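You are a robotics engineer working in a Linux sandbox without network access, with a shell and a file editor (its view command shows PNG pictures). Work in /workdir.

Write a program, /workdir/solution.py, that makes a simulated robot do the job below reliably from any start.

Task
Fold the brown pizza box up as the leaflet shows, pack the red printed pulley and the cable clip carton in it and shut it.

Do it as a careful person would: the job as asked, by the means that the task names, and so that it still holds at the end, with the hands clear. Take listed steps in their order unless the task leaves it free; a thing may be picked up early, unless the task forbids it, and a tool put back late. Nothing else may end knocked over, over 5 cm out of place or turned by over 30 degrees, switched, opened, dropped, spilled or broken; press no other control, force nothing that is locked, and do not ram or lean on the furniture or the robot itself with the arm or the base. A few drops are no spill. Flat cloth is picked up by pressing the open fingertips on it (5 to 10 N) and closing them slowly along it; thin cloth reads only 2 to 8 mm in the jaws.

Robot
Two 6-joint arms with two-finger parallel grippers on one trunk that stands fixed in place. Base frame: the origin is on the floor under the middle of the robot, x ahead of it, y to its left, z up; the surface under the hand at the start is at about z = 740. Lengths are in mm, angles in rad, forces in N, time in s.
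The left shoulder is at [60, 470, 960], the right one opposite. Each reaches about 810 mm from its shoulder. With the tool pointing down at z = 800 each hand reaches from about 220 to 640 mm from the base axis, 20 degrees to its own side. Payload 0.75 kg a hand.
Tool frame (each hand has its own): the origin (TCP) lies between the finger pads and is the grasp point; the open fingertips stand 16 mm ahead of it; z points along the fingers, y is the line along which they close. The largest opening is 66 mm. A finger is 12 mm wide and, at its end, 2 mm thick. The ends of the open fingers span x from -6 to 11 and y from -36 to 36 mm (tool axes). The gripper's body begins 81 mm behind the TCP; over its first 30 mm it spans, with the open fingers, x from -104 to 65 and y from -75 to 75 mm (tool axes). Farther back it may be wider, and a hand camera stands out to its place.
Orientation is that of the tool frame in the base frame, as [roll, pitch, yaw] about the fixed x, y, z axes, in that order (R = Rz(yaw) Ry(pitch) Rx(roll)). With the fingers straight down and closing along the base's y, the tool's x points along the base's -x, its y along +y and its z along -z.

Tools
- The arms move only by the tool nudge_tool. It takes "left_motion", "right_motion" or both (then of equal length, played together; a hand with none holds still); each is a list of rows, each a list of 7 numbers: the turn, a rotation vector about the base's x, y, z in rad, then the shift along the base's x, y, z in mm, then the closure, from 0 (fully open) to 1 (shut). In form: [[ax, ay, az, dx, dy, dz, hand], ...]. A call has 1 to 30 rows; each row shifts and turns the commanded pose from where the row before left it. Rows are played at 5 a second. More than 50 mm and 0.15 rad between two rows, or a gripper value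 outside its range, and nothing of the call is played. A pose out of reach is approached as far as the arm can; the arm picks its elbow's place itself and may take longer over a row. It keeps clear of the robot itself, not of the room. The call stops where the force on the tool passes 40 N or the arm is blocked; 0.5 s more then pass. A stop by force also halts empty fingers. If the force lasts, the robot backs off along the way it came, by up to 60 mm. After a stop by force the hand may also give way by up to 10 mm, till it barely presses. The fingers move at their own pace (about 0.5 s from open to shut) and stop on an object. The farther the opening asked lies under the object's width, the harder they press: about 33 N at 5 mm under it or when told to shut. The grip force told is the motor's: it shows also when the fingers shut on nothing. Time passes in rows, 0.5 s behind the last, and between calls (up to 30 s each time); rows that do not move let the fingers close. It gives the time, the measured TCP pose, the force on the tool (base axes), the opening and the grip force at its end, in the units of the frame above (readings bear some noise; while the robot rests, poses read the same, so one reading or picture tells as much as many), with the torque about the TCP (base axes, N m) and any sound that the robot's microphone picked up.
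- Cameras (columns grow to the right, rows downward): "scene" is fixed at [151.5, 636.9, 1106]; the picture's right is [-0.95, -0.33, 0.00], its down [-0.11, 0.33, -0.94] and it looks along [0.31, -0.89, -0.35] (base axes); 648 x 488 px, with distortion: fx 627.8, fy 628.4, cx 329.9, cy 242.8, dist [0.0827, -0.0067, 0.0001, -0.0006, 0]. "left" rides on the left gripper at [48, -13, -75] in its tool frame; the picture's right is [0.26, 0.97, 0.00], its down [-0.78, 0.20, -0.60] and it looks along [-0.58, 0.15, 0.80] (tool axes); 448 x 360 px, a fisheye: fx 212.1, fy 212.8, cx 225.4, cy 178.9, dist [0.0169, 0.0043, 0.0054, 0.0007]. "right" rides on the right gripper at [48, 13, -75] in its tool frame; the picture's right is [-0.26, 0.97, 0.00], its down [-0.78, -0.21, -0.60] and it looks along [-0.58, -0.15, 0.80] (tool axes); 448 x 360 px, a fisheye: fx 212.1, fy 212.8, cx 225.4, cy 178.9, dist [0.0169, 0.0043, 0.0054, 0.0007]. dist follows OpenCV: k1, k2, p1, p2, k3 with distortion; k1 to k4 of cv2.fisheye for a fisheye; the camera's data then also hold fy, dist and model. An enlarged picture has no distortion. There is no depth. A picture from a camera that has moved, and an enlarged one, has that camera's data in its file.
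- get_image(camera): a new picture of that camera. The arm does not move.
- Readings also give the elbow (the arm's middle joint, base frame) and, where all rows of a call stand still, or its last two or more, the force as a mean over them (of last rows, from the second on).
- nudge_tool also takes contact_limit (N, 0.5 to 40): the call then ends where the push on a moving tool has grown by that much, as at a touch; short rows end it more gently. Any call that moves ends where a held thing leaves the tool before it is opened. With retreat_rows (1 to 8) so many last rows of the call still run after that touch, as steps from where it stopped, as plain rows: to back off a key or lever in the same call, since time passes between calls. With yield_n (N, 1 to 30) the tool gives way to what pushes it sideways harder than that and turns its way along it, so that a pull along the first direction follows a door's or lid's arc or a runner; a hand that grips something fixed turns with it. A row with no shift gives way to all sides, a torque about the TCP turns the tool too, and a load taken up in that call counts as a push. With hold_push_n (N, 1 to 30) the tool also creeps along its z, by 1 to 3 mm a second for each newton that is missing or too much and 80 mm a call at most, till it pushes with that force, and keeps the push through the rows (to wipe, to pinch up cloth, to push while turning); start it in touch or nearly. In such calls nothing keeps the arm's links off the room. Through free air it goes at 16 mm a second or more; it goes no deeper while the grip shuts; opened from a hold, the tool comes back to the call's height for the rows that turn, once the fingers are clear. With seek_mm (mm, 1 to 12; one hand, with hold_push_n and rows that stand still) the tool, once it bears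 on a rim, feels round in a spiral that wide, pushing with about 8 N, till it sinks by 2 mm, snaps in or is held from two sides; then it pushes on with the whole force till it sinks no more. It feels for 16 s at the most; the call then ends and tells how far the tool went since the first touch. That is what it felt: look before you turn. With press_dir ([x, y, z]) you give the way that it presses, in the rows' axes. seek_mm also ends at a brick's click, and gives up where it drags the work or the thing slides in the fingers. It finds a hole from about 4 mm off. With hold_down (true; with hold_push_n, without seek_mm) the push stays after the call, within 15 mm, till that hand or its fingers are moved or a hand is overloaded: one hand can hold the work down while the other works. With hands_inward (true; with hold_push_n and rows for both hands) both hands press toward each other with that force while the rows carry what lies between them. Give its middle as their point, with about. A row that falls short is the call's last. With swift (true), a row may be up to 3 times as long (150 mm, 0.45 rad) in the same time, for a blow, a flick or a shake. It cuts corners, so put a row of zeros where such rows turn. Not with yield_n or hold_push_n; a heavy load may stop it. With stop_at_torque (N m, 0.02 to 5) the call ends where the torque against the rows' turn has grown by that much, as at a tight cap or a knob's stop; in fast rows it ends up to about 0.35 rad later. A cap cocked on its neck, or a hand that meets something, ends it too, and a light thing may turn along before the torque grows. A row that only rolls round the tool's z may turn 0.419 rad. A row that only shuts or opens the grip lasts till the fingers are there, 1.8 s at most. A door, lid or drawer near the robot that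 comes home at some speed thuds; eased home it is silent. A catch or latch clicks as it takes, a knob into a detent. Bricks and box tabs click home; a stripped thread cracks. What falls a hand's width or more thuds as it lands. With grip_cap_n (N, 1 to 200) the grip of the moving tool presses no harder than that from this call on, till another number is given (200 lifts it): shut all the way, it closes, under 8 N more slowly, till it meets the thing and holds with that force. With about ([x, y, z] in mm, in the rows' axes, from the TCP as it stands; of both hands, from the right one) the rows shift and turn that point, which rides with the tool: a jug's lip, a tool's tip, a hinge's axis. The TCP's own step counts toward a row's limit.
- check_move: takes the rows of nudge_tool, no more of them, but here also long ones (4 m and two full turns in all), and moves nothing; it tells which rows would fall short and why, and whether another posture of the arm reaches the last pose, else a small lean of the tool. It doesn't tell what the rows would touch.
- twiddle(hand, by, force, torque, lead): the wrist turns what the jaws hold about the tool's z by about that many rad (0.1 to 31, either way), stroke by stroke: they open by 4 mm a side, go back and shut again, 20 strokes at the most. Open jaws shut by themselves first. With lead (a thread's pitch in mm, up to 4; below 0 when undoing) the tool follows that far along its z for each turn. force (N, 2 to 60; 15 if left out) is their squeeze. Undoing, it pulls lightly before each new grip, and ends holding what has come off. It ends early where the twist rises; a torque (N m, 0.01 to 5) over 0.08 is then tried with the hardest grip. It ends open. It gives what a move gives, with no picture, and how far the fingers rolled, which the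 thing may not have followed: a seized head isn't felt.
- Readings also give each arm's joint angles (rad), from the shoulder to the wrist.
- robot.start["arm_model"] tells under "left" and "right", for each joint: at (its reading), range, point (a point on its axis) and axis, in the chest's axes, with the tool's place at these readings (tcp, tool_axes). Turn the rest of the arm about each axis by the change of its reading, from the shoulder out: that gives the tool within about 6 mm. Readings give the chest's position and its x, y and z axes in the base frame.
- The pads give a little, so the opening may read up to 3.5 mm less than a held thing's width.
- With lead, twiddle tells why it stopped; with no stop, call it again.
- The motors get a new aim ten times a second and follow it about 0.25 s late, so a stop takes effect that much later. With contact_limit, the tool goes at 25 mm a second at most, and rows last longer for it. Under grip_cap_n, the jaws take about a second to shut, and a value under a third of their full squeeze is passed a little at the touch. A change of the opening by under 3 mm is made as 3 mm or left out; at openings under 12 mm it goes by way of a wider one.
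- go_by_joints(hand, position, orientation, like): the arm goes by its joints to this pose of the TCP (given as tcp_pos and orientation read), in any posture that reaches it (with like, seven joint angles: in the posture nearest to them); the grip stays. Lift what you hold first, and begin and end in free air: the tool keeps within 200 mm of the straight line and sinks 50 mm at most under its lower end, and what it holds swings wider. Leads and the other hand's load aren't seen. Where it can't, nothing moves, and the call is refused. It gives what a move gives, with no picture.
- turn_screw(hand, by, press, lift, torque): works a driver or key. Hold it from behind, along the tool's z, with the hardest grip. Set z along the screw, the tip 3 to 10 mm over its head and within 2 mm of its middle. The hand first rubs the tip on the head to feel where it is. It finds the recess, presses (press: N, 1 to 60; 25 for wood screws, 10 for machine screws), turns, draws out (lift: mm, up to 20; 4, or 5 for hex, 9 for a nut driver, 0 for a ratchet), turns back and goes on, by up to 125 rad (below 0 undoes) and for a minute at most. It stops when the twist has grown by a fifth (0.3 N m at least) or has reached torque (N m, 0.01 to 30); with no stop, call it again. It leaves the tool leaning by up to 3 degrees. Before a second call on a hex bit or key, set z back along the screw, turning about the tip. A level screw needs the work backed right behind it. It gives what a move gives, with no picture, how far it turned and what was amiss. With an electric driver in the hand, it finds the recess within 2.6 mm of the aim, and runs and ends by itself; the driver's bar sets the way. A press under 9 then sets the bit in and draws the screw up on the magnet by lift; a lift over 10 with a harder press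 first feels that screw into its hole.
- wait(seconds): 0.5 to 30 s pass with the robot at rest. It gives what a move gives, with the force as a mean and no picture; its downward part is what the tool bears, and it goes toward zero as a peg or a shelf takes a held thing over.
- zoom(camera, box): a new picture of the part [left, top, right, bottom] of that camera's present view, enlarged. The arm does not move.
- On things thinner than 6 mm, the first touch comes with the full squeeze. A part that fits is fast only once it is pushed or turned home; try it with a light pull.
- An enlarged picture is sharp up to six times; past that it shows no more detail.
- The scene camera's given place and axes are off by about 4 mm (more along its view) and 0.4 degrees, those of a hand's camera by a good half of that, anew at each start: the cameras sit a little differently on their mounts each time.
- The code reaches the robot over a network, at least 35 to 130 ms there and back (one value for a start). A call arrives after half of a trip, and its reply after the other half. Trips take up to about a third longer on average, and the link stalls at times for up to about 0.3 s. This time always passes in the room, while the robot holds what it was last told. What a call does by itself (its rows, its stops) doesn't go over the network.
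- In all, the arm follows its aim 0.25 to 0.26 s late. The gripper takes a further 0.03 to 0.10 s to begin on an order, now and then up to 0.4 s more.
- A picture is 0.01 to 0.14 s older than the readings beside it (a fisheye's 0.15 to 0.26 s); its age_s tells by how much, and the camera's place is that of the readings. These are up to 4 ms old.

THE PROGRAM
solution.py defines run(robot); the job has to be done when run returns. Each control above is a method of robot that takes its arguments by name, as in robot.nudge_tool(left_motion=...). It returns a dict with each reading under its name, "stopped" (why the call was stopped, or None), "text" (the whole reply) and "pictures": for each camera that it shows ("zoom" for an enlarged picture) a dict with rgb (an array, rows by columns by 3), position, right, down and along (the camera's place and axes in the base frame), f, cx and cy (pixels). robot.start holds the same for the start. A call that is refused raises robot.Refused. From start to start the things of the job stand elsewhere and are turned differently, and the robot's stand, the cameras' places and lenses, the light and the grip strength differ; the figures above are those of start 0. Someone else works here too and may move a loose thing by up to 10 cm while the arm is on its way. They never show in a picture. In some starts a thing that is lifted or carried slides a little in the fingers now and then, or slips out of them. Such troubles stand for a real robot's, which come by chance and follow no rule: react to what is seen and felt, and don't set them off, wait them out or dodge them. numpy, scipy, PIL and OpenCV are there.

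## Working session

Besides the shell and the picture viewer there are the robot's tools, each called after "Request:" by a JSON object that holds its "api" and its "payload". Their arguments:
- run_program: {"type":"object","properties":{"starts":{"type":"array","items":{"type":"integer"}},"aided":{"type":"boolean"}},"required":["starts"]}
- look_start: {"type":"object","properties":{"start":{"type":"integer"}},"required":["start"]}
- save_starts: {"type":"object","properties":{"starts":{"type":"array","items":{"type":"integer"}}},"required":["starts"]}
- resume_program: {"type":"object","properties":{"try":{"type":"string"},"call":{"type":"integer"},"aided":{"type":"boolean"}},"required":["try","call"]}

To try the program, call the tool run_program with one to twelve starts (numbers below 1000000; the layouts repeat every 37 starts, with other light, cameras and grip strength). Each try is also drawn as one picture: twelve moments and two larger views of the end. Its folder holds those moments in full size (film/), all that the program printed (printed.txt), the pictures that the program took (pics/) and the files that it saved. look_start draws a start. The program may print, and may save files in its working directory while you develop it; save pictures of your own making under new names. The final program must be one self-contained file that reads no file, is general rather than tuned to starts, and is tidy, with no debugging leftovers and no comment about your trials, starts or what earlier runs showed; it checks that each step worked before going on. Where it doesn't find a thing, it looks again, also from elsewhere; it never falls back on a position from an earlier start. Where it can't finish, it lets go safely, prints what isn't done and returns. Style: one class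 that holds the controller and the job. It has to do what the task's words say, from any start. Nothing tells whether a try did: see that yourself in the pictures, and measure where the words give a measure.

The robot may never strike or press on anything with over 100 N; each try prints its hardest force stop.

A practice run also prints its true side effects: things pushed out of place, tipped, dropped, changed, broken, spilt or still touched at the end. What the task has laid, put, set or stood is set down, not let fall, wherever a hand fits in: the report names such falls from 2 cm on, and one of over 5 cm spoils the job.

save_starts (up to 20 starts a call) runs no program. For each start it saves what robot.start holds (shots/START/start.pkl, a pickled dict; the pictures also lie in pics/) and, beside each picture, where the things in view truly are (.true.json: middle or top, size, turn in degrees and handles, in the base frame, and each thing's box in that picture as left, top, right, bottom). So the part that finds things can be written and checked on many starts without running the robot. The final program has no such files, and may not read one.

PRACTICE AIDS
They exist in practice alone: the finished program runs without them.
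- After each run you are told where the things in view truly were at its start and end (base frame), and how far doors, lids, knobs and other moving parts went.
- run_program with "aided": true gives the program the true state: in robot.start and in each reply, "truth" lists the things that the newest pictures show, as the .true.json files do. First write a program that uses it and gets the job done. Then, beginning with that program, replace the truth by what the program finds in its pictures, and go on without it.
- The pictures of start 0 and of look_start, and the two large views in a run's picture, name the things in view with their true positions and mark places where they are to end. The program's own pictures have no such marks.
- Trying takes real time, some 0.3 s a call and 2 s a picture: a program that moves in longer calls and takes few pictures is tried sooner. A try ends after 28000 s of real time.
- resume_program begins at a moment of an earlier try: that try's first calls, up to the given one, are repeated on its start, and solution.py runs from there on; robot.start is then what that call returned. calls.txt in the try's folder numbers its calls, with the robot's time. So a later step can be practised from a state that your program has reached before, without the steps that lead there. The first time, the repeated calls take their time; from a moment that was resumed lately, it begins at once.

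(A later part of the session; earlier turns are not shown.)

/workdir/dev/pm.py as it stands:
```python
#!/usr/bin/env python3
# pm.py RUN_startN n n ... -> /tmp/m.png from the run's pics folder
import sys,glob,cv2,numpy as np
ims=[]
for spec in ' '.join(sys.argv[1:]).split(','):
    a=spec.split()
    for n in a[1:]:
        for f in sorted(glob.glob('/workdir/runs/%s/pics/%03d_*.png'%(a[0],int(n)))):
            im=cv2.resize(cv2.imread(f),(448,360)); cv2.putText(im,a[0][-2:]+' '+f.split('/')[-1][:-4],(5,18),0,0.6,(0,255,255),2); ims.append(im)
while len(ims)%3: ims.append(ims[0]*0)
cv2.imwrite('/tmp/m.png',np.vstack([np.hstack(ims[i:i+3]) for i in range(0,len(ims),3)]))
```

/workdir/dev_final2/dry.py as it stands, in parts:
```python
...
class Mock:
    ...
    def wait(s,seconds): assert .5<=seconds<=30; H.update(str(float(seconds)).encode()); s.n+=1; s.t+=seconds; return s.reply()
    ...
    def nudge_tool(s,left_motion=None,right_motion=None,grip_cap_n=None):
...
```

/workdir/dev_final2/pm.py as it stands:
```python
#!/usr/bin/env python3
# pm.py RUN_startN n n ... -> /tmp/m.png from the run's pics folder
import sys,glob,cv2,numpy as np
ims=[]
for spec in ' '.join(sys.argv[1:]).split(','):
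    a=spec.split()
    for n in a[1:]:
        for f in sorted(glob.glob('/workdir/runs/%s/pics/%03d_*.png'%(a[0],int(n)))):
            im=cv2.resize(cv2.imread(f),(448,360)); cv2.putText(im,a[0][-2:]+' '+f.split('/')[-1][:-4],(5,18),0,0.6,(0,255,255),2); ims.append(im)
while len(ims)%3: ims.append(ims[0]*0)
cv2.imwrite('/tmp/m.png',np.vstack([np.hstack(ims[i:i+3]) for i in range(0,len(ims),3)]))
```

View /tmp/m.png

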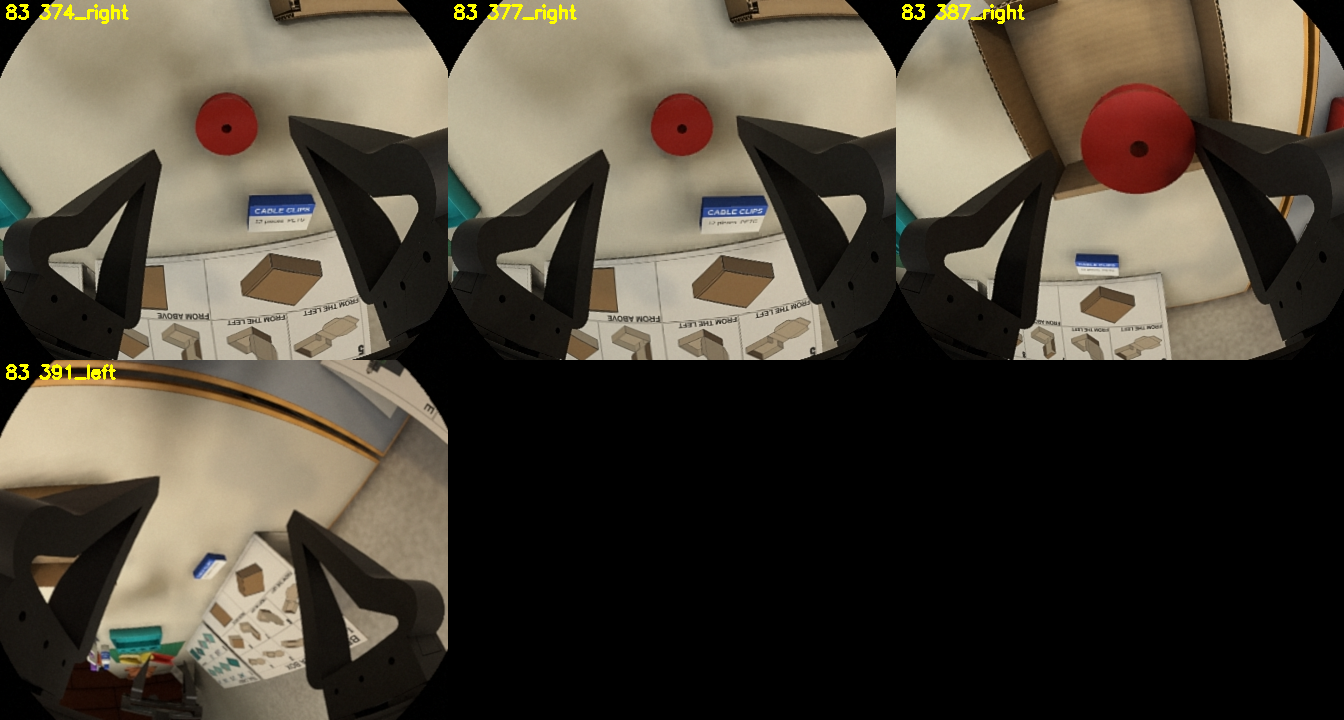

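```bash
cd /workdir; cat dev/p2_motion.py; sed -n 1,140p dev/p1_head.py
```

```text
class Job:
    """The control of both arms, the estimate of the box, and the steps of the job."""

    def __init__(self, robot):
        self.robot = robot
        self.reading = robot.start
        self.arms = {hand: self.make_arm(hand) for hand in HANDS}
        self.start_estimate()
        self.bearing, self.clicks, self.room, self.doubts = np.zeros(3), 0, None, []
        self.locked = self.settled = False
        for hand, arm in self.arms.items():
            arm.goal = self.pose(hand)

    # ------------------------------------------------------------------ the arms

    def make_arm(self, hand):
        model, chest = self.reading["arm_model"][hand], np.array(self.reading["chest position"])
        axes = np.array(model["axis"])[JOINTS]
        home = np.array(model["at"])[JOINTS]
        tool = Rotation.from_matrix(np.array(model["tool_axes"]).T).as_matrix()
        limits = np.array(model["range"])[JOINTS]
        limits[WRIST, 0] = LEAST_BEND
        return SimpleNamespace(
            home=home, limits=limits, points=np.array(model["point"])[JOINTS] + chest,
            axes=axes / np.linalg.norm(axes, axis=1)[:, None], tool=frame(tool, np.array(model["tcp"]) + chest),
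            joints=home, command=self.read_pose(hand), goal=None, heading=np.zeros(6), bias=np.zeros(6),
            push=np.zeros(3), width=SPAN)

    def read_pose(self, hand):
        rotation = Rotation.from_euler("xyz", self.reading[hand + "_orientation"]).as_matrix()
        return frame(rotation, self.reading[hand + "_tcp_pos"])

    def read_joints(self, hand):
        return np.array(self.reading[hand + "_joint angles"])[JOINTS]

    def force(self, hand):
        return np.array(self.reading[hand + "_force"])

    def opening(self, hand):
        return self.reading[hand + "_gripper_width"]

    def forward(self, hand, joints):
        """The tool's pose and Jacobian at these joint angles."""
        arm, pose, axes, points = self.arms[hand], np.eye(4), [], []
        for axis, point, angle in zip(arm.axes, arm.points, joints - arm.home):
            axes.append(pose[:3, :3] @ axis)
            points.append(carry(pose, point))
            rotation = spin(axis * angle)
            pose = pose @ frame(rotation, point - rotation @ point)
        pose, axes = pose @ arm.tool, np.array(axes)
        return pose, np.vstack([np.cross(axes, pose[:3, 3] - points).T, axes.T])

    def inverse(self, hand, pose, joints):
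        """Joint angles for a pose, sought from the given ones; their Jacobian; what is missing in mm."""
        scale = np.array([1, 1, 1, 200, 200, 200.0])
        for _ in range(30):
            now, jacobian = self.forward(hand, joints)
            error = twist_between(now, pose) * scale
            if np.abs(error).max() < 0.02:
                break
            weighted = jacobian * scale[:, None]
            step = np.linalg.solve(weighted.T @ weighted + 9 * np.eye(6), weighted.T @ error)
            joints = joints + step * min(1, 0.3 / np.abs(step).max())
        return joints, jacobian, np.abs(error).max()

    def to_shoulder(self, hand, place):
        """The level way from a place in the base frame to a hand's shoulder."""
        return self.arms[hand].points[0][:2] - np.asarray(place)[..., :2]

    def pose(self, hand):
        """Where the tool truly is, by its reading and the offsets found for its joints."""
        jacobian = self.forward(hand, self.read_joints(hand))[1]
        return nudged(self.read_pose(hand), jacobian @ self.joint_offsets(hand))

    def tip(self, hand, finger=0):
        """A fingertip (finger -1 or 1), or the point between both, in the box frame."""
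        point = TIP + EY * finger * self.opening(hand) / 2
        return carry(np.linalg.inv(self.box_frame()) @ self.pose(hand), point)

    def aim(self, point, rotation, width=0.0, finger=0, stride=45.0, push=(0, 0, 0), base=None):
        """A waypoint that brings a fingertip to a point of the box frame, pushing with a force."""
        base = self.box_frame() if base is None else base
        position = np.asarray(point, float) - rotation @ (TIP + EY * finger * width / 2)
        return SimpleNamespace(pose=base @ frame(rotation, position), width=width, stride=stride,
                               push=base[:3, :3] @ np.asarray(push, float))

    def shifted(self, hand, shift=(0, 0, 0), width=None, stride=45.0, push=(0, 0, 0)):
        """A waypoint at the hand's present goal, shifted along the box frame's axes."""
        arm, axes = self.arms[hand], self.box_frame()[:3, :3]
        return SimpleNamespace(pose=nudged(arm.goal, np.r_[axes @ shift, 0, 0, 0]), stride=stride,
                               width=arm.width if width is None else width, push=axes @ np.asarray(push, float))

    def rows_for(self, hand, waypoints):
        """The rows that take a hand through the waypoints, each with the arm's state after it."""
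        arm, rows = SimpleNamespace(**vars(self.arms[hand])), []
        for point in waypoints:
            start, start_push, way = arm.goal, arm.push, wrist_way(arm.goal, point.pose)
            count = int(max(1, np.ceil(np.linalg.norm(way[:3]) / point.stride - 0.01),
                            np.ceil(np.linalg.norm(way[3:]) / 0.13)))
            for share in np.arange(1, count + 1) / count:
                pose = nudged(start, way * share)
                joints, jacobian, missing = self.inverse(hand, pose, arm.joints)
                if missing > 3 or (joints < arm.limits[:, 0]).any() or (joints > arm.limits[:, 1]).any():
                    raise OutOfReach(f"the {hand} hand can't reach {pose[:3, 3].round()}")
                arm.heading = np.clip(arm.heading + (joints - arm.joints) / 0.0015, -1, 1)
                arm.joints, arm.goal, arm.push = joints, pose, start_push + (point.push - start_push) * share
                lead = arm.bias + DEAD_BAND * arm.heading - self.joint_offsets(hand)
                lead = lead + jacobian[:3].T @ arm.push / STIFFNESS
                command = self.forward(hand, joints + lead)[0] @ np.linalg.inv(self.forward(hand, joints)[0]) @ pose
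                step = twist_between(arm.command, command)
                parts = int(max(1, np.ceil(np.linalg.norm(step[:3]) / 49.5), np.ceil(np.linalg.norm(step[3:]) / 0.148)))
                for _ in range(parts):
                    arm.command, arm.width = nudged(arm.command, step / parts), point.width
                    row = [*(step[3:] / parts), *(step[:3] / parts), 1 - point.width / SPAN]
                    rows.append(([float(value) for value in row], dict(vars(arm))))
        return rows

    def move(self, tracks, free=False, **options):
        """Play waypoints (hand -> list) together. A hand that ends in free air learns how far it sags."""
        plans = {hand: self.rows_for(hand, waypoints) for hand, waypoints in tracks.items()}
        count = max(map(len, plans.values()))
        for plan in plans.values():
            plan += [([0.0] * 6 + plan[-1][0][6:], plan[-1][1])] * (count - len(plan))
        for first in range(0, count, 30):
            motion = {hand + "_motion": [row for row, _ in plan[first:first + 30]] for hand, plan in plans.items()}
            try:
                self.reading, self.settled = self.robot.nudge_tool(**motion, **options), False
            except self.robot.Refused as refusal:
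                raise Trouble(f"a move was refused: {refusal}") from refusal
            for hand, plan in plans.items():
                vars(self.arms[hand]).update(plan[:first + 30][-1][1])
            self.clicks += self.reading["text"].count("click")
            if self.reading["stopped"]:
                for hand in HANDS:
                    self.start_afresh(hand)
                raise (Slip if "left the tool" in self.reading["stopped"] else Trouble)(self.reading["stopped"])
            shortfall = max(map(float, re.findall(r"short by ([\d.]+) mm", self.reading["text"])), default=0)
            if shortfall > 5 + max(np.linalg.norm(self.arms[hand].push) for hand in tracks):
                raise Trouble("a hand fell short of its way")
        for hand in tracks if free else ():
            if np.linalg.norm(self.force(hand)) < 12:
                self.learn_sag(hand)

    def dwell(self, seconds):
        if seconds:
            self.reading, self.settled = self.robot.wait(seconds=seconds), True

    def press_on(self, tracks):
        """Move to single waypoints even if card slides out from between the fingers, which ends a call."""
        for _ in range(3):
            with suppress(Slip):
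                return self.move(tracks)
        return self.move(tracks)

    def start_afresh(self, hand):
        """After a stop the robot's command is the measured pose."""
        arm = self.arms[hand]
        arm.command, arm.goal, arm.joints = self.read_pose(hand), self.pose(hand), self.read_joints(hand)
        arm.heading, arm.push = np.zeros(6), np.zeros(3)

    def learn_sag(self, hand):
        """Lead the joints by what the hand has missed its goal by."""
        arm = self.arms[hand]
        jacobian = self.forward(hand, arm.joints)[1] * np.array([1, 1, 1, 200, 200, 200.0])[:, None]
        error = twist_between(self.pose(hand), arm.goal) * [1, 1, 1, 200, 200, 200]
        change = np.linalg.solve(jacobian.T @ jacobian + 900 * np.eye(6), jacobian.T @ error)
        arm.bias = np.clip(arm.bias + 0.7 * change, -0.04, 0.04)

    def lag(self, hand):
        """How far the tool is from its goal, along the box frame's axes."""
        return self.box_frame()[:3, :3].T @ (self.pose(hand)[:3, 3] - self.arms[hand].goal[:3, 3])

    def touch_down(self, hand, height, push, finger=0):
        """Lower a fingertip onto a surface at about this height of the box frame and keep pushing on it."""
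        arm, before, feel = self.arms[hand], self.force(hand)[2], (0, 0, -4)
        slope = np.abs(arm.goal[2, 0]) * 8.5
        gap = self.tip(hand, finger)[2] - self.lag(hand)[2] - height - slope - 1
        self.move({hand: [self.shifted(hand, (0, 0, -gap), stride=12), self.shifted(hand, (0, 0, -gap), push=feel)]})
        for _ in range(8):
            if self.force(hand)[2] - before > 5:
                arm.goal, arm.joints, arm.heading = self.pose(hand), self.read_joints(hand), np.zeros(6)
                self.move({hand: [self.shifted(hand, push=-push * EZ)] * 4})
                return self.tip(hand, finger)[2]
            self.move({hand: [self.shifted(hand, (0, 0, -2), push=feel)]})
        raise Trouble(f"the {hand} hand finds nothing to bear on")
"""Fold the pizza box as its leaflet shows, pack the pulley and the carton, and shut it.

The hand cameras follow the box by fitting a jointed model of its blank to their pictures; the same fit
calibrates the arms. Card springs back, so each panel is bent well past the angle at which it is to stand.

Lengths are in mm, forces in N, the angles of creases and attitudes in degrees. The box frame has its origin
under the middle of the box's floor, X toward the far side wall and Y toward the front wall.
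"""
import re
from contextlib import suppress
from itertools import product
from types import SimpleNamespace

import cv2
import numpy as np
from scipy.spatial import cKDTree
from scipy.spatial.transform import Rotation

HANDS = ("left", "right")
OTHER = {"left": "right", "right": "left"}
OUTWARD = {"left": 1, "right": -1}
TABLE = 740.0
CARD = 2.6
EX, EY, EZ = np.eye(3)

# The arms: joints in use, their dead band from friction (rad) and their stiffness (N mm / rad).
JOINTS = [0, 1, 3, 4, 5, 6]
DEAD_BAND = np.array([3.0, 11.5, 7.0, 3.0, 4.0, 2.0]) * 1e-3
STIFFNESS = np.array([65.0, 240.0, 380.0, 50.0, 120.0, 40.0]) * 1e3
WRIST, LEAST_BEND = 4, 0.1

SPAN = 66.0                         # the jaws' widest opening
TIP = np.array([4.0, 0.0, 16.0])    # the fingertips in the tool frame
HOLD, SHOVE = 23.0, 15.0            # the forces that hold the card down and that catch a panel's edge
GOOD_FIT = 0.55                     # the share of the model's outline that must lie on the picture's edges
UPRIGHT_REACH = 575.0               # how far from its shoulder a hand gets to the table with the fingers down
TRIES = 5


def mirrored(half):
    return half + [(-x, y) for x, y in reversed(half)]


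# The blank lying flat: panel -> parent, a point of its crease, the axis that folds it up, its outline.
PANELS = {
    "floor": (None, (0, 0), EZ, mirrored([(81.5, -86.6), (81.5, 86.6)])),
    "front": ("floor", (0, 86.6), EX, mirrored([(81.5, 86.6), (81.5, 135.6)])),
    "rim": ("front", (0, 135.6), EX, mirrored([(78.7, 135.6), (78.7, 142.5)])),
    "inner": ("rim", (0, 142.5), EX, mirrored([(78.7, 142.5), (75.5, 189.1), (61.5, 189.1), (60, 192),
                                               (28.5, 192), (27, 189.1)])),
    "back": ("floor", (0, -86.6), -EX, mirrored([(81.5, -135.7), (81.5, -86.6)])),
    "lid": ("back", (0, -135.7), -EX, mirrored([(77.4, -298.7), (77.4, -135.7)])),
    "flap": ("lid", (0, -298.7), -EX, mirrored([(60.5, -339), (72, -298.7)])),
}
SIDES = {"near": -1, "far": 1}
for _side, _sign in SIDES.items():
    for _part, _parent, _crease, _axis, _outline in (
        ("wall", "floor", (81.5, 0), -_sign * EY, [(81.5, -83.3), (130.5, -83.3), (130.5, 83.3), (81.5, 83.3)]),
        ("front ear", _side + " wall", (0, 83.3), EX,
         [(84.5, 83.3), (128.5, 83.3), (128.5, 122.3), (118, 142.6), (84.5, 142.6)]),
        ("back ear", _side + " wall", (0, -83.3), -EX,
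         [(84.5, -140.3), (118.5, -140.3), (128.5, -120.5), (128.5, -83.3), (84.5, -83.3)]),
        ("wing", "lid", (77.4, 0), -_sign * EY,
         [(77.4, -290.9), (118, -276.4), (118, -187.4), (110, -171), (100, -156), (89, -146.5), (77.4, -141.8)]),
    ):
        PANELS[f"{_side} {_part}"] = (_parent, (_sign * _crease[0], _crease[1]), _axis,
                                      [(_sign * x, y) for x, y in _outline][::_sign])

# The things to pack: the colour channel that marks them and how far it stands out, their outline, the white
# part of their top, their width in the jaws, the radius that holds them and their place along Y in the box.
ITEM_HEIGHT = 17.0
ITEMS = {
    "pulley": SimpleNamespace(channel=0, levels=(0.5, 0.8), label=None, width=48, radius=24, slot=16,
                              outline=[(24 * np.cos(a), 24 * np.sin(a)) for a in np.arange(16) * np.pi / 8]),
    "carton": SimpleNamespace(channel=2, levels=(0.2, 0.36), outline=mirrored([(21, -35), (21, 35)]),
                              label=[(-21, -35), (7, -35), (7, 35), (-21, 35)], width=42, radius=41, slot=-42),
}

# The estimate: the box's x, y and yaw, each crease's angle, and for each hand the offsets of its joints
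# and of its camera on the mount. The last six numbers take up the play of the arm in a single picture.
CREASE = {name: 2 + index for index, name in enumerate(PANELS) if index}
OFFSETS = {"left": slice(17, 23), "right": slice(29, 35)}
MOUNT = {"left": slice(23, 29), "right": slice(35, 41)}
PLAY = slice(41, 47)


class Trouble(Exception):
    """A step that can't be finished."""


class OutOfReach(Trouble):
    """A move that was not begun, because an arm could not follow it."""


class Slip(Trouble):
    """Something has left the fingers."""


def unit(v):
    v = np.asarray(v, float)
    return v / (np.linalg.norm(v) + 1e-12)


def spin(vector):
    return cv2.Rodrigues(np.asarray(vector, float))[0]


def turn(axis, degrees):
    return spin(np.asarray(axis, float) * np.radians(degrees))


def rotvec(matrix):
    return Rotation.from_matrix(matrix).as_rotvec()


def frame(rotation=np.eye(3), position=(0, 0, 0)):
    pose = np.eye(4)
    pose[:3, :3], pose[:3, 3] = rotation, position
    return pose


def carry(pose, points):
    """Points given in a pose's own frame, in the frame that holds the pose."""
    return np.asarray(points, float) @ pose[:3, :3].T + pose[:3, 3]


def nudged(pose, twist):
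    """A pose shifted by the first three numbers and turned by the last three."""
    return frame(spin(twist[3:]) @ pose[:3, :3], pose[:3, 3] + twist[:3])


def raised(waypoint, height):
    return SimpleNamespace(**{**vars(waypoint), "pose": nudged(waypoint.pose, np.r_[height * EZ, 0, 0, 0])})


def twist_between(a, b):
    return np.r_[b[:3, 3] - a[:3, 3], rotvec(b[:3, :3] @ a[:3, :3].T)]


def wrist_way(start, end):
```

```bash
cd /workdir; grep -n "def find_item" -A75 dev/p3_vision.py; grep -n "def picture" -B2 -A25 dev/p3_vision.py; python3 -c "
import cv2
im=cv2.imread('runs/082_start83/pics/387_right.png')
cv2.imwrite('/tmp/z.png',cv2.resize(im[50:250,130:400],None,fx=4,fy=4,interpolation=cv2.INTER_CUBIC))"
```

```text
341:    def find_item(self, view, name, floor=0.0):
342-        """The best match for a thing to pack in this picture: its quality, and x, y and yaw in the base frame."""
343-        item, top, low = ITEMS[name], floor + ITEM_HEIGHT, np.array([200, -420])
344-        colour, card = self.item_evidence(view, item)
345-        spots = self.from_above(view, colour, top, low, (780, self.room.left), 2) > 0.2
346-        _, _, stats, middles = cv2.connectedComponentsWithStats(spots.astype(np.uint8))
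347-        matches = [self.match_item(view, item, top, middle, (colour, card, view.light))
348-                   for area, middle in zip(stats[1:, cv2.CC_STAT_AREA] * 4, middles[1:, ::-1] * 2 + low)
349-                   if 300 < area < 7000]
350-        return max([(0.0, None), *matches], key=lambda match: match[0])
38-        return poses
39-
40:    def picture(self, hand):
41-        """A picture of a hand's camera, with what the fits need of it. Pictures lag, so the arms settle first."""
42-        if not self.settled:
43-            self.dwell(0.5)
44-        shot = self.robot.get_image(camera=hand)["pictures"][hand]
45-        return self.without_edging(self.prepared(hand, shot))
46-
47-    def prepared(self, hand, shot):
48-        """A shot with its brownness, its brightness, the part that the fingers leave free, and the arm's pose."""
49-        rgb = shot["rgb"].astype(np.float32) + 4
50-        bright = rgb.max(2)
51-        dark = (cv2.GaussianBlur(bright, (0, 0), 1) < 0.36 * np.percentile(bright, 80)).astype(np.uint8)
52-        dark = cv2.dilate(cv2.morphologyEx(dark, cv2.MORPH_OPEN, np.ones((5, 5))), np.ones((5, 5)))
53-        axes = Rotation.from_matrix(np.column_stack([shot["right"], shot["down"], shot["along"]])).as_matrix()
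54-        tool = self.read_pose(hand)
55-        return SimpleNamespace(
56-            hand=hand, lens=shot, rgb=rgb, tool=tool, mount=np.linalg.inv(tool) @ frame(axes, shot["position"]),
57-            jacobian=self.forward(hand, self.read_joints(hand))[1], width=self.opening(hand),
58-            brown=cv2.GaussianBlur(np.log(rgb[..., 0] / rgb[..., 2]), (0, 0), 0.8),
59-            light=cv2.GaussianBlur(np.log(rgb.mean(2)), (0, 0), 0.6), usable=(1 - dark).astype(np.float32))
60-
61-    def without_edging(self, view):
62-        """Blank out the orange edging between this table and the next, which looks much like card."""
63-        if self.room:
64-            edge = np.linspace((160, self.room.left - 4, TABLE), (850, self.room.left - 4, TABLE), 40)
65-            pixels = project(view.lens, carry(np.linalg.inv(self.camera(view)), [np.r_[edge, edge[::-1] + 32 * EY]]))
```

View /tmp/z.png

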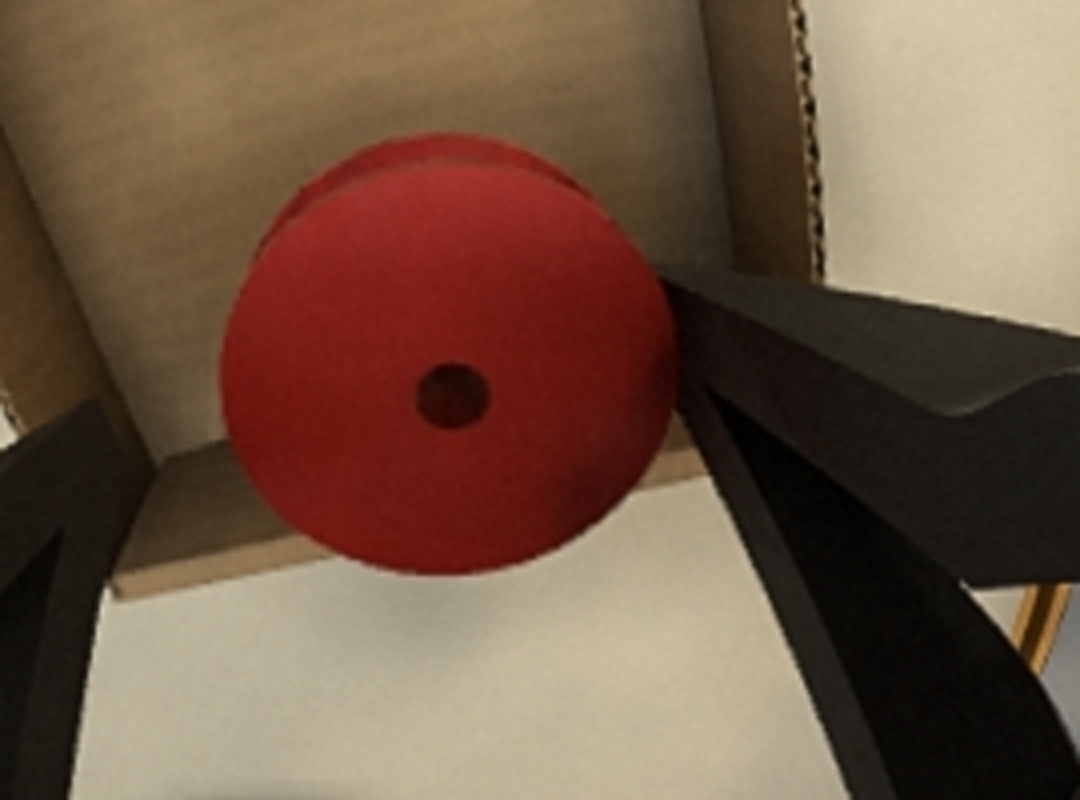

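```bash
cd /workdir; cat > solution.py <<'EOF'
def run(robot):
    def show(tag, r):
        print(tag, r["right_tcp_pos"], r["right_force"], r["right_gripper_width"], r["right_grasp_force"], r["stopped"])
    def go(tag, rows, pic=True, **o):
        r = robot.nudge_tool(right_motion=rows, **o); show(tag, r)
        if pic:
            robot.wait(seconds=0.5); robot.get_image(camera="right")
        return r
    s = robot.start; show("start", s)
    w = s["right_gripper_width"]
    robot.get_image(camera="right")
    c = 1 - (w + 14) / 66
    go("release", [[0,0,0,0,0,1,1],[0,0,0,0,0,0,1]] + [[0,0,0,0,0,0,c]]*3, grip_cap_n=200)
    go("up15", [[0,0,0,0,0,15,c]])
    go("up35", [[0,0,0,0,0,20,c]])
    go("up100", [[0,0,0,0,0,20,c]]*3)
    go("open", [[0,0,0,0,0,10,0]])
EOF
```

```text
(no output)
```

Request:
{"api": "resume_program", "payload": {"try": "082_start83", "call": 339}}

```text
start 83: the program ran to its end; ended at 578 s after 16 calls; force stops 0; side effects: order pulley is still touched; picture: runs/083_start83/film.png
truly, at the start (base frame, mm): brown pizza box middle [393.0, 12.0, 741.0], turned 178.0 degrees; red printed pulley middle [570.0, -10.0, 748.0], turned 12.0 degrees; brown pizza box inside top [393.0, 10.0, 743.0], turned 178.0 degrees; cable clip carton middle [612.0, -105.0, 748.0], turned 76.0 degrees; brown pizza box back wall middle [389.0, -99.0, 741.0], turned to -0.0 degrees (shut 90.0, open 0.0); brown pizza box lid middle [386.0, -205.0, 741.0], turned to 0.0 degrees (shut 90.0, open 0.0); brown pizza box right lid wing middle [289.0, -205.0, 741.0], turned to 0.0 degrees (shut 90.0, open 0.0); brown pizza box left lid wing middle [481.0, -212.0, 741.0], turned to 0.0 degrees (shut 90.0, open 0.0); brown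 pizza box right back ear middle [283.0, -95.0, 741.0], turned to 0.0 degrees (shut 90.0, open 0.0); brown pizza box left back ear middle [495.0, -102.0, 741.0], turned to 0.0 degrees (shut 90.0, open 0.0); brown pizza box lid flap middle [382.0, -306.0, 741.0], turned to 0.0 degrees (shut 90.0, open 0.0); brown pizza box right side middle [287.0, 16.0, 741.0], turned to 0.0 degrees (shut 90.0, open 0.0); brown pizza box left side middle [499.0, 8.0, 741.0], turned to 0.0 degrees (shut 90.0, open 0.0); brown pizza box right front ear middle [291.0, 128.0, 741.0], turned to -0.0 degrees (shut 90.0, open 0.0); brown pizza box front wall middle [397.0, 123.0, 741.0], turned to -0.0 degrees (shut 90.0, open 0.0); brown pizza box wall top middle [397.0, 151.0, 741.0], turned to -0.0 degrees (shut 90.0, open 0.0)
truly, at the end (base frame, mm): brown pizza box middle [338.0, -1.0, 741.0], turned 91.0 degrees; red printed pulley middle [353.0, 2.0, 831.0], turned 10.0 degrees; brown pizza box inside top [336.0, -1.0, 743.0], turned 91.0 degrees; cable clip carton middle [612.0, -105.0, 748.0], turned 76.0 degrees; brown pizza box wall top middle [421.0, 0.0, 791.0], turned to 82.0 degrees (shut 90.0, open 0.0); brown pizza box inner wall middle [418.0, 0.0, 767.0], turned to 97.1 degrees (shut 90.0, open 0.0); brown pizza box front wall middle [425.0, 0.0, 766.0], turned to 89.5 degrees (shut 90.0, open 0.0); brown pizza box left side middle [340.0, -83.0, 766.0], turned to 88.8 degrees (shut 90.0, open 0.0); brown pizza box left front ear middle [422.0, -52.0, 767.0], turned to 89.6 degrees (shut 90.0, open 0.0); brown pizza box right front ear middle [420.0, 53.0, 767.0], turned to 89.6 degrees (shut 90.0, open 0.0); brown pizza box right side middle [336.0, 81.0, 766.0],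 turned to 89.0 degrees (shut 90.0, open 0.0); brown pizza box left back ear middle [259.0, -58.0, 767.0], turned to 96.8 degrees (shut 90.0, open 0.0); brown pizza box right back ear middle [254.0, 51.0, 766.0], turned to 91.0 degrees (shut 90.0, open 0.0); brown pizza box back wall middle [233.0, -4.0, 758.0], turned to 43.3 degrees (shut 90.0, open 0.0); brown pizza box left lid wing middle [190.0, -78.0, 858.0], turned to 99.5 degrees (shut 90.0, open 0.0); brown pizza box lid middle [174.0, -5.0, 845.0], turned to 16.2 degrees (shut 90.0, open 0.0)
truly, parts that move: brown pizza box back wall turns from 90 (shut) to 0 (open) degrees: -0 at the start, -0.3 to 90.6 on the way, 43.3 at the end; brown pizza box lid turns from 90 (shut) to 0 (open) degrees: 0 at the start, -1.2 to 35.4 on the way, 16.2 at the end; brown pizza box right lid wing turns from 90 (shut) to 0 (open) degrees: 0 at the start, 0 to 168.6 on the way, 100.2 at the end; brown pizza box left lid wing turns from 90 (shut) to 0 (open) degrees: 0 at the start, 0 to 167.9 on the way, 99.5 at the end; brown pizza box right back ear turns from 90 (shut) to 0 (open) degrees: 0 at the start, -5.4 to 153.2 on the way, 91 at the end; brown pizza box left back ear turns from 90 (shut) to 0 (open) degrees: 0 at the start, -1.8 to 162.8 on the way, 96.8 at the end; brown pizza box lid flap turns from 90 (shut) to 0 (open) degrees: 0 at the start, 0 to 121.8 on the way, 57.9 at the end; brown pizza box right side turns from 90 (shut) to 0 (open) degrees: 0 at the start, 0 to 137.2 on the way, 89 at the end
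start [361.9, -5.0, 761.1] [-1.3, -2.8, 9.0] 46.2 19.7 None
release [363.4, -5.4, 761.2] [-1.5, -1.8, 8.1] 60.1 0.1 None
up15 [361.9, -7.7, 761.6] [2.3, 4.9, 1.5] 60.7 0.6 None
up35 [359.5, -11.2, 772.8] [3.5, 5.5, -2.5] 60.4 0.0 None
up100 [359.4, -10.2, 830.5] [0.7, 1.2, -2.8] 60.4 0.0 None
open [359.5, -10.1, 839.5] [0.3, 1.2, -3.4] 66.0 0.1 None
```

```bash
cd /workdir; cp solution.py dev/diag1.py; cp final_082.py solution.py; ls runs | tail -3
```

```text
082_start87
082_start88
083_start83
```

```bash
cd /workdir; ls runs/083_start83/pics | grep png | tail -7; n=$(ls runs/083_start83/pics | grep _right.png | tail -6 | cut -d_ -f1 | tr '\n' ' '); python3 dev/pm.py 083_start83 $n
```

```text
385_right.png
389_right.png
392_right.png
395_right.png
398_right.png
401_right.png
```

View /tmp/m.png

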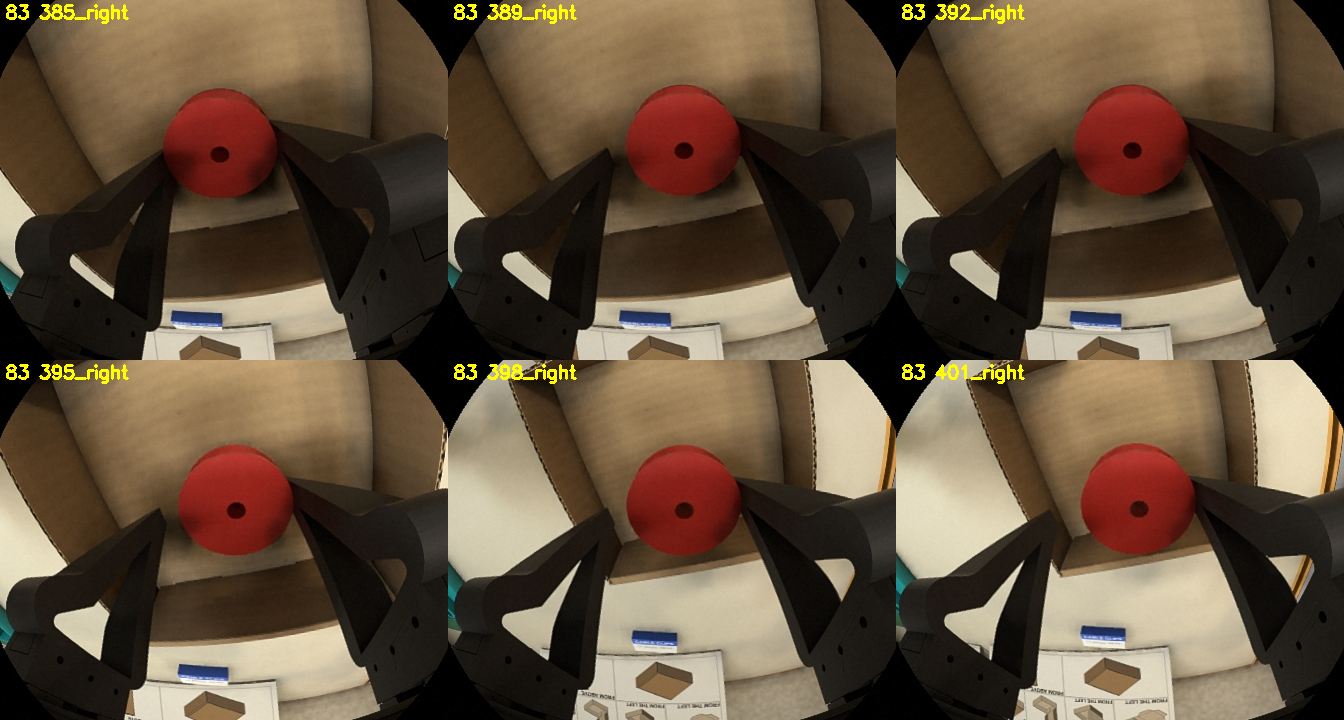

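```bash
cd /workdir; cat > dev/diag2.py <<'EOF'
def run(robot):
    def go(tag, rows, pic=False, **o):
        r = robot.nudge_tool(right_motion=rows, **o)
        print(tag, r["right_tcp_pos"], r["right_force"], r["right_gripper_width"], r["stopped"])
        if pic:
            robot.wait(seconds=0.5); robot.get_image(camera="right")
    w = robot.start["right_gripper_width"]
    c = 1 - (w + 14) / 66
    go("release", [[0,0,0,0,0,1,1],[0,0,0,0,0,0,1]] + [[0,0,0,0,0,0,c]]*3, grip_cap_n=200)
    if MODE == "pitch":
        go("p1", [[0,0.1,0,0,0,0,c]]*3 + [[0,-0.1,0,0,0,0,c]]*6 + [[0,0.1,0,0,0,0,c]]*3, about=[0,0,-16], pic=True)
    if MODE == "twist":
        go("t1", [[0,0,0.13,0,0,0,c]]*4 + [[0,0,-0.13,0,0,0,c]]*8 + [[0,0,0.13,0,0,0,c]]*4, pic=True)
    if MODE == "regrip":
        go("g1", [[0,0,0,0,0,0,1]]*6, grip_cap_n=5)
        go("g2", [[0,0,0,0,0,0,c]]*3, grip_cap_n=200, pic=True)
    go("up", [[0,0,0,0,0,20,c]]*3, pic=True)
EOF
(echo 'MODE="pitch"'; cat dev/diag2.py) > solution.py
```

```text
(no output)
```

Request:
{"api": "resume_program", "payload": {"try": "082_start83", "call": 339}}

```text
start 83: the program ran to its end; ended at 575 s after 7 calls; force stops 0; side effects: none; picture: runs/084_start83/film.png
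truly, at the start (base frame, mm): brown pizza box middle [393.0, 12.0, 741.0], turned 178.0 degrees; red printed pulley middle [570.0, -10.0, 748.0], turned 12.0 degrees; brown pizza box inside top [393.0, 10.0, 743.0], turned 178.0 degrees; cable clip carton middle [612.0, -105.0, 748.0], turned 76.0 degrees; brown pizza box back wall middle [389.0, -99.0, 741.0], turned to -0.0 degrees (shut 90.0, open 0.0); brown pizza box lid middle [386.0, -205.0, 741.0], turned to 0.0 degrees (shut 90.0, open 0.0); brown pizza box right lid wing middle [289.0, -205.0, 741.0], turned to 0.0 degrees (shut 90.0, open 0.0); brown pizza box left lid wing middle [481.0, -212.0, 741.0], turned to 0.0 degrees (shut 90.0, open 0.0); brown pizza box right back ear middle [283.0, -95.0, 741.0], turned to 0.0 degrees (shut 90.0, open 0.0); brown pizza box left back ear middle [495.0, -102.0, 741.0], turned to 0.0 degrees (shut 90.0, open 0.0); brown pizza box lid flap middle [382.0, -306.0, 741.0], turned to 0.0 degrees (shut 90.0, open 0.0); brown pizza box right side middle [287.0, 16.0, 741.0], turned to 0.0 degrees (shut 90.0, open 0.0); brown pizza box left side middle [499.0, 8.0, 741.0], turned to 0.0 degrees (shut 90.0, open 0.0); brown pizza box right front ear middle [291.0, 128.0, 741.0], turned to -0.0 degrees (shut 90.0, open 0.0); brown pizza box front wall middle [397.0, 123.0, 741.0], turned to -0.0 degrees (shut 90.0, open 0.0); brown pizza box wall top middle [397.0, 151.0, 741.0], turned to -0.0 degrees (shut 90.0, open 0.0)
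truly, at the end (base frame, mm): brown pizza box middle [336.0, -4.0, 741.0], turned 91.0 degrees; red printed pulley middle [355.0, -5.0, 751.0], turned 10.0 degrees; brown pizza box inside top [334.0, -4.0, 743.0], turned 91.0 degrees; cable clip carton middle [612.0, -105.0, 748.0], turned 76.0 degrees; brown pizza box wall top middle [420.0, -2.0, 791.0], turned to 82.0 degrees (shut 90.0, open 0.0); brown pizza box inner wall middle [416.0, -2.0, 767.0], turned to 97.1 degrees (shut 90.0, open 0.0); brown pizza box front wall middle [423.0, -2.0, 766.0], turned to 89.5 degrees (shut 90.0, open 0.0); brown pizza box left side middle [337.0, -86.0, 766.0], turned to 88.8 degrees (shut 90.0, open 0.0); brown pizza box right side middle [335.0, 78.0, 766.0], turned to 89.0 degrees (shut 90.0, open 0.0); brown pizza box left back ear middle [257.0, -59.0, 767.0], turned to 96.8 degrees (shut 90.0, open 0.0); brown pizza box right back ear middle [253.0, 50.0, 766.0], turned to 91.0 degrees (shut 90.0, open 0.0); brown pizza box back wall middle [231.0, -5.0, 758.0], turned to 42.4 degrees (shut 90.0, open 0.0); brown pizza box lid middle [171.0, -6.0, 844.0], turned to 16.0 degrees (shut 90.0, open 0.0); brown pizza box left lid wing middle [186.0, -80.0, 857.0], turned to 99.5 degrees (shut 90.0, open 0.0); brown pizza box right lid wing middle [184.0, 68.0, 857.0], turned to 100.2 degrees (shut 90.0, open 0.0); red scrap tray middle [455.0, 295.0, 754.0], turned -90.0 degrees
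truly, parts that move: brown pizza box back wall turns from 90 (shut) to 0 (open) degrees: -0 at the start, -0 to 43.3 on the way, 42.4 at the end; brown pizza box lid turns from 90 (shut) to 0 (open) degrees: 0 at the start, 0 to 16.2 on the way, 16 at the end; brown pizza box right lid wing turns from 90 (shut) to 0 (open) degrees: 0 at the start, 0 to 100.2 on the way, 100.2 at the end; brown pizza box left lid wing turns from 90 (shut) to 0 (open) degrees: 0 at the start, 0 to 99.5 on the way, 99.5 at the end; brown pizza box right back ear turns from 90 (shut) to 0 (open) degrees: 0 at the start, 0 to 91 on the way, 91 at the end; brown pizza box left back ear turns from 90 (shut) to 0 (open) degrees: 0 at the start, 0 to 96.8 on the way, 96.8 at the end; brown pizza box lid flap turns from 90 (shut) to 0 (open) degrees: 0 at the start, 0 to 0 on the way, 0 at the end; brown pizza box right side turns from 90 (shut) to 0 (open) degrees: 0 at the start, 0 to 89 on the way, 89 at the end
release [363.2, -5.3, 761.0] [-0.5, -1.9, 7.9] 60.1 None
p1 [362.4, -6.4, 757.6] [-3.0, -5.6, 3.2] 60.4 None
up [358.8, -11.6, 795.8] [1.0, 0.2, -2.9] 60.4 None
```

```bash
cd /workdir; cp final_082.py solution.py
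```

```text
(no output)
```

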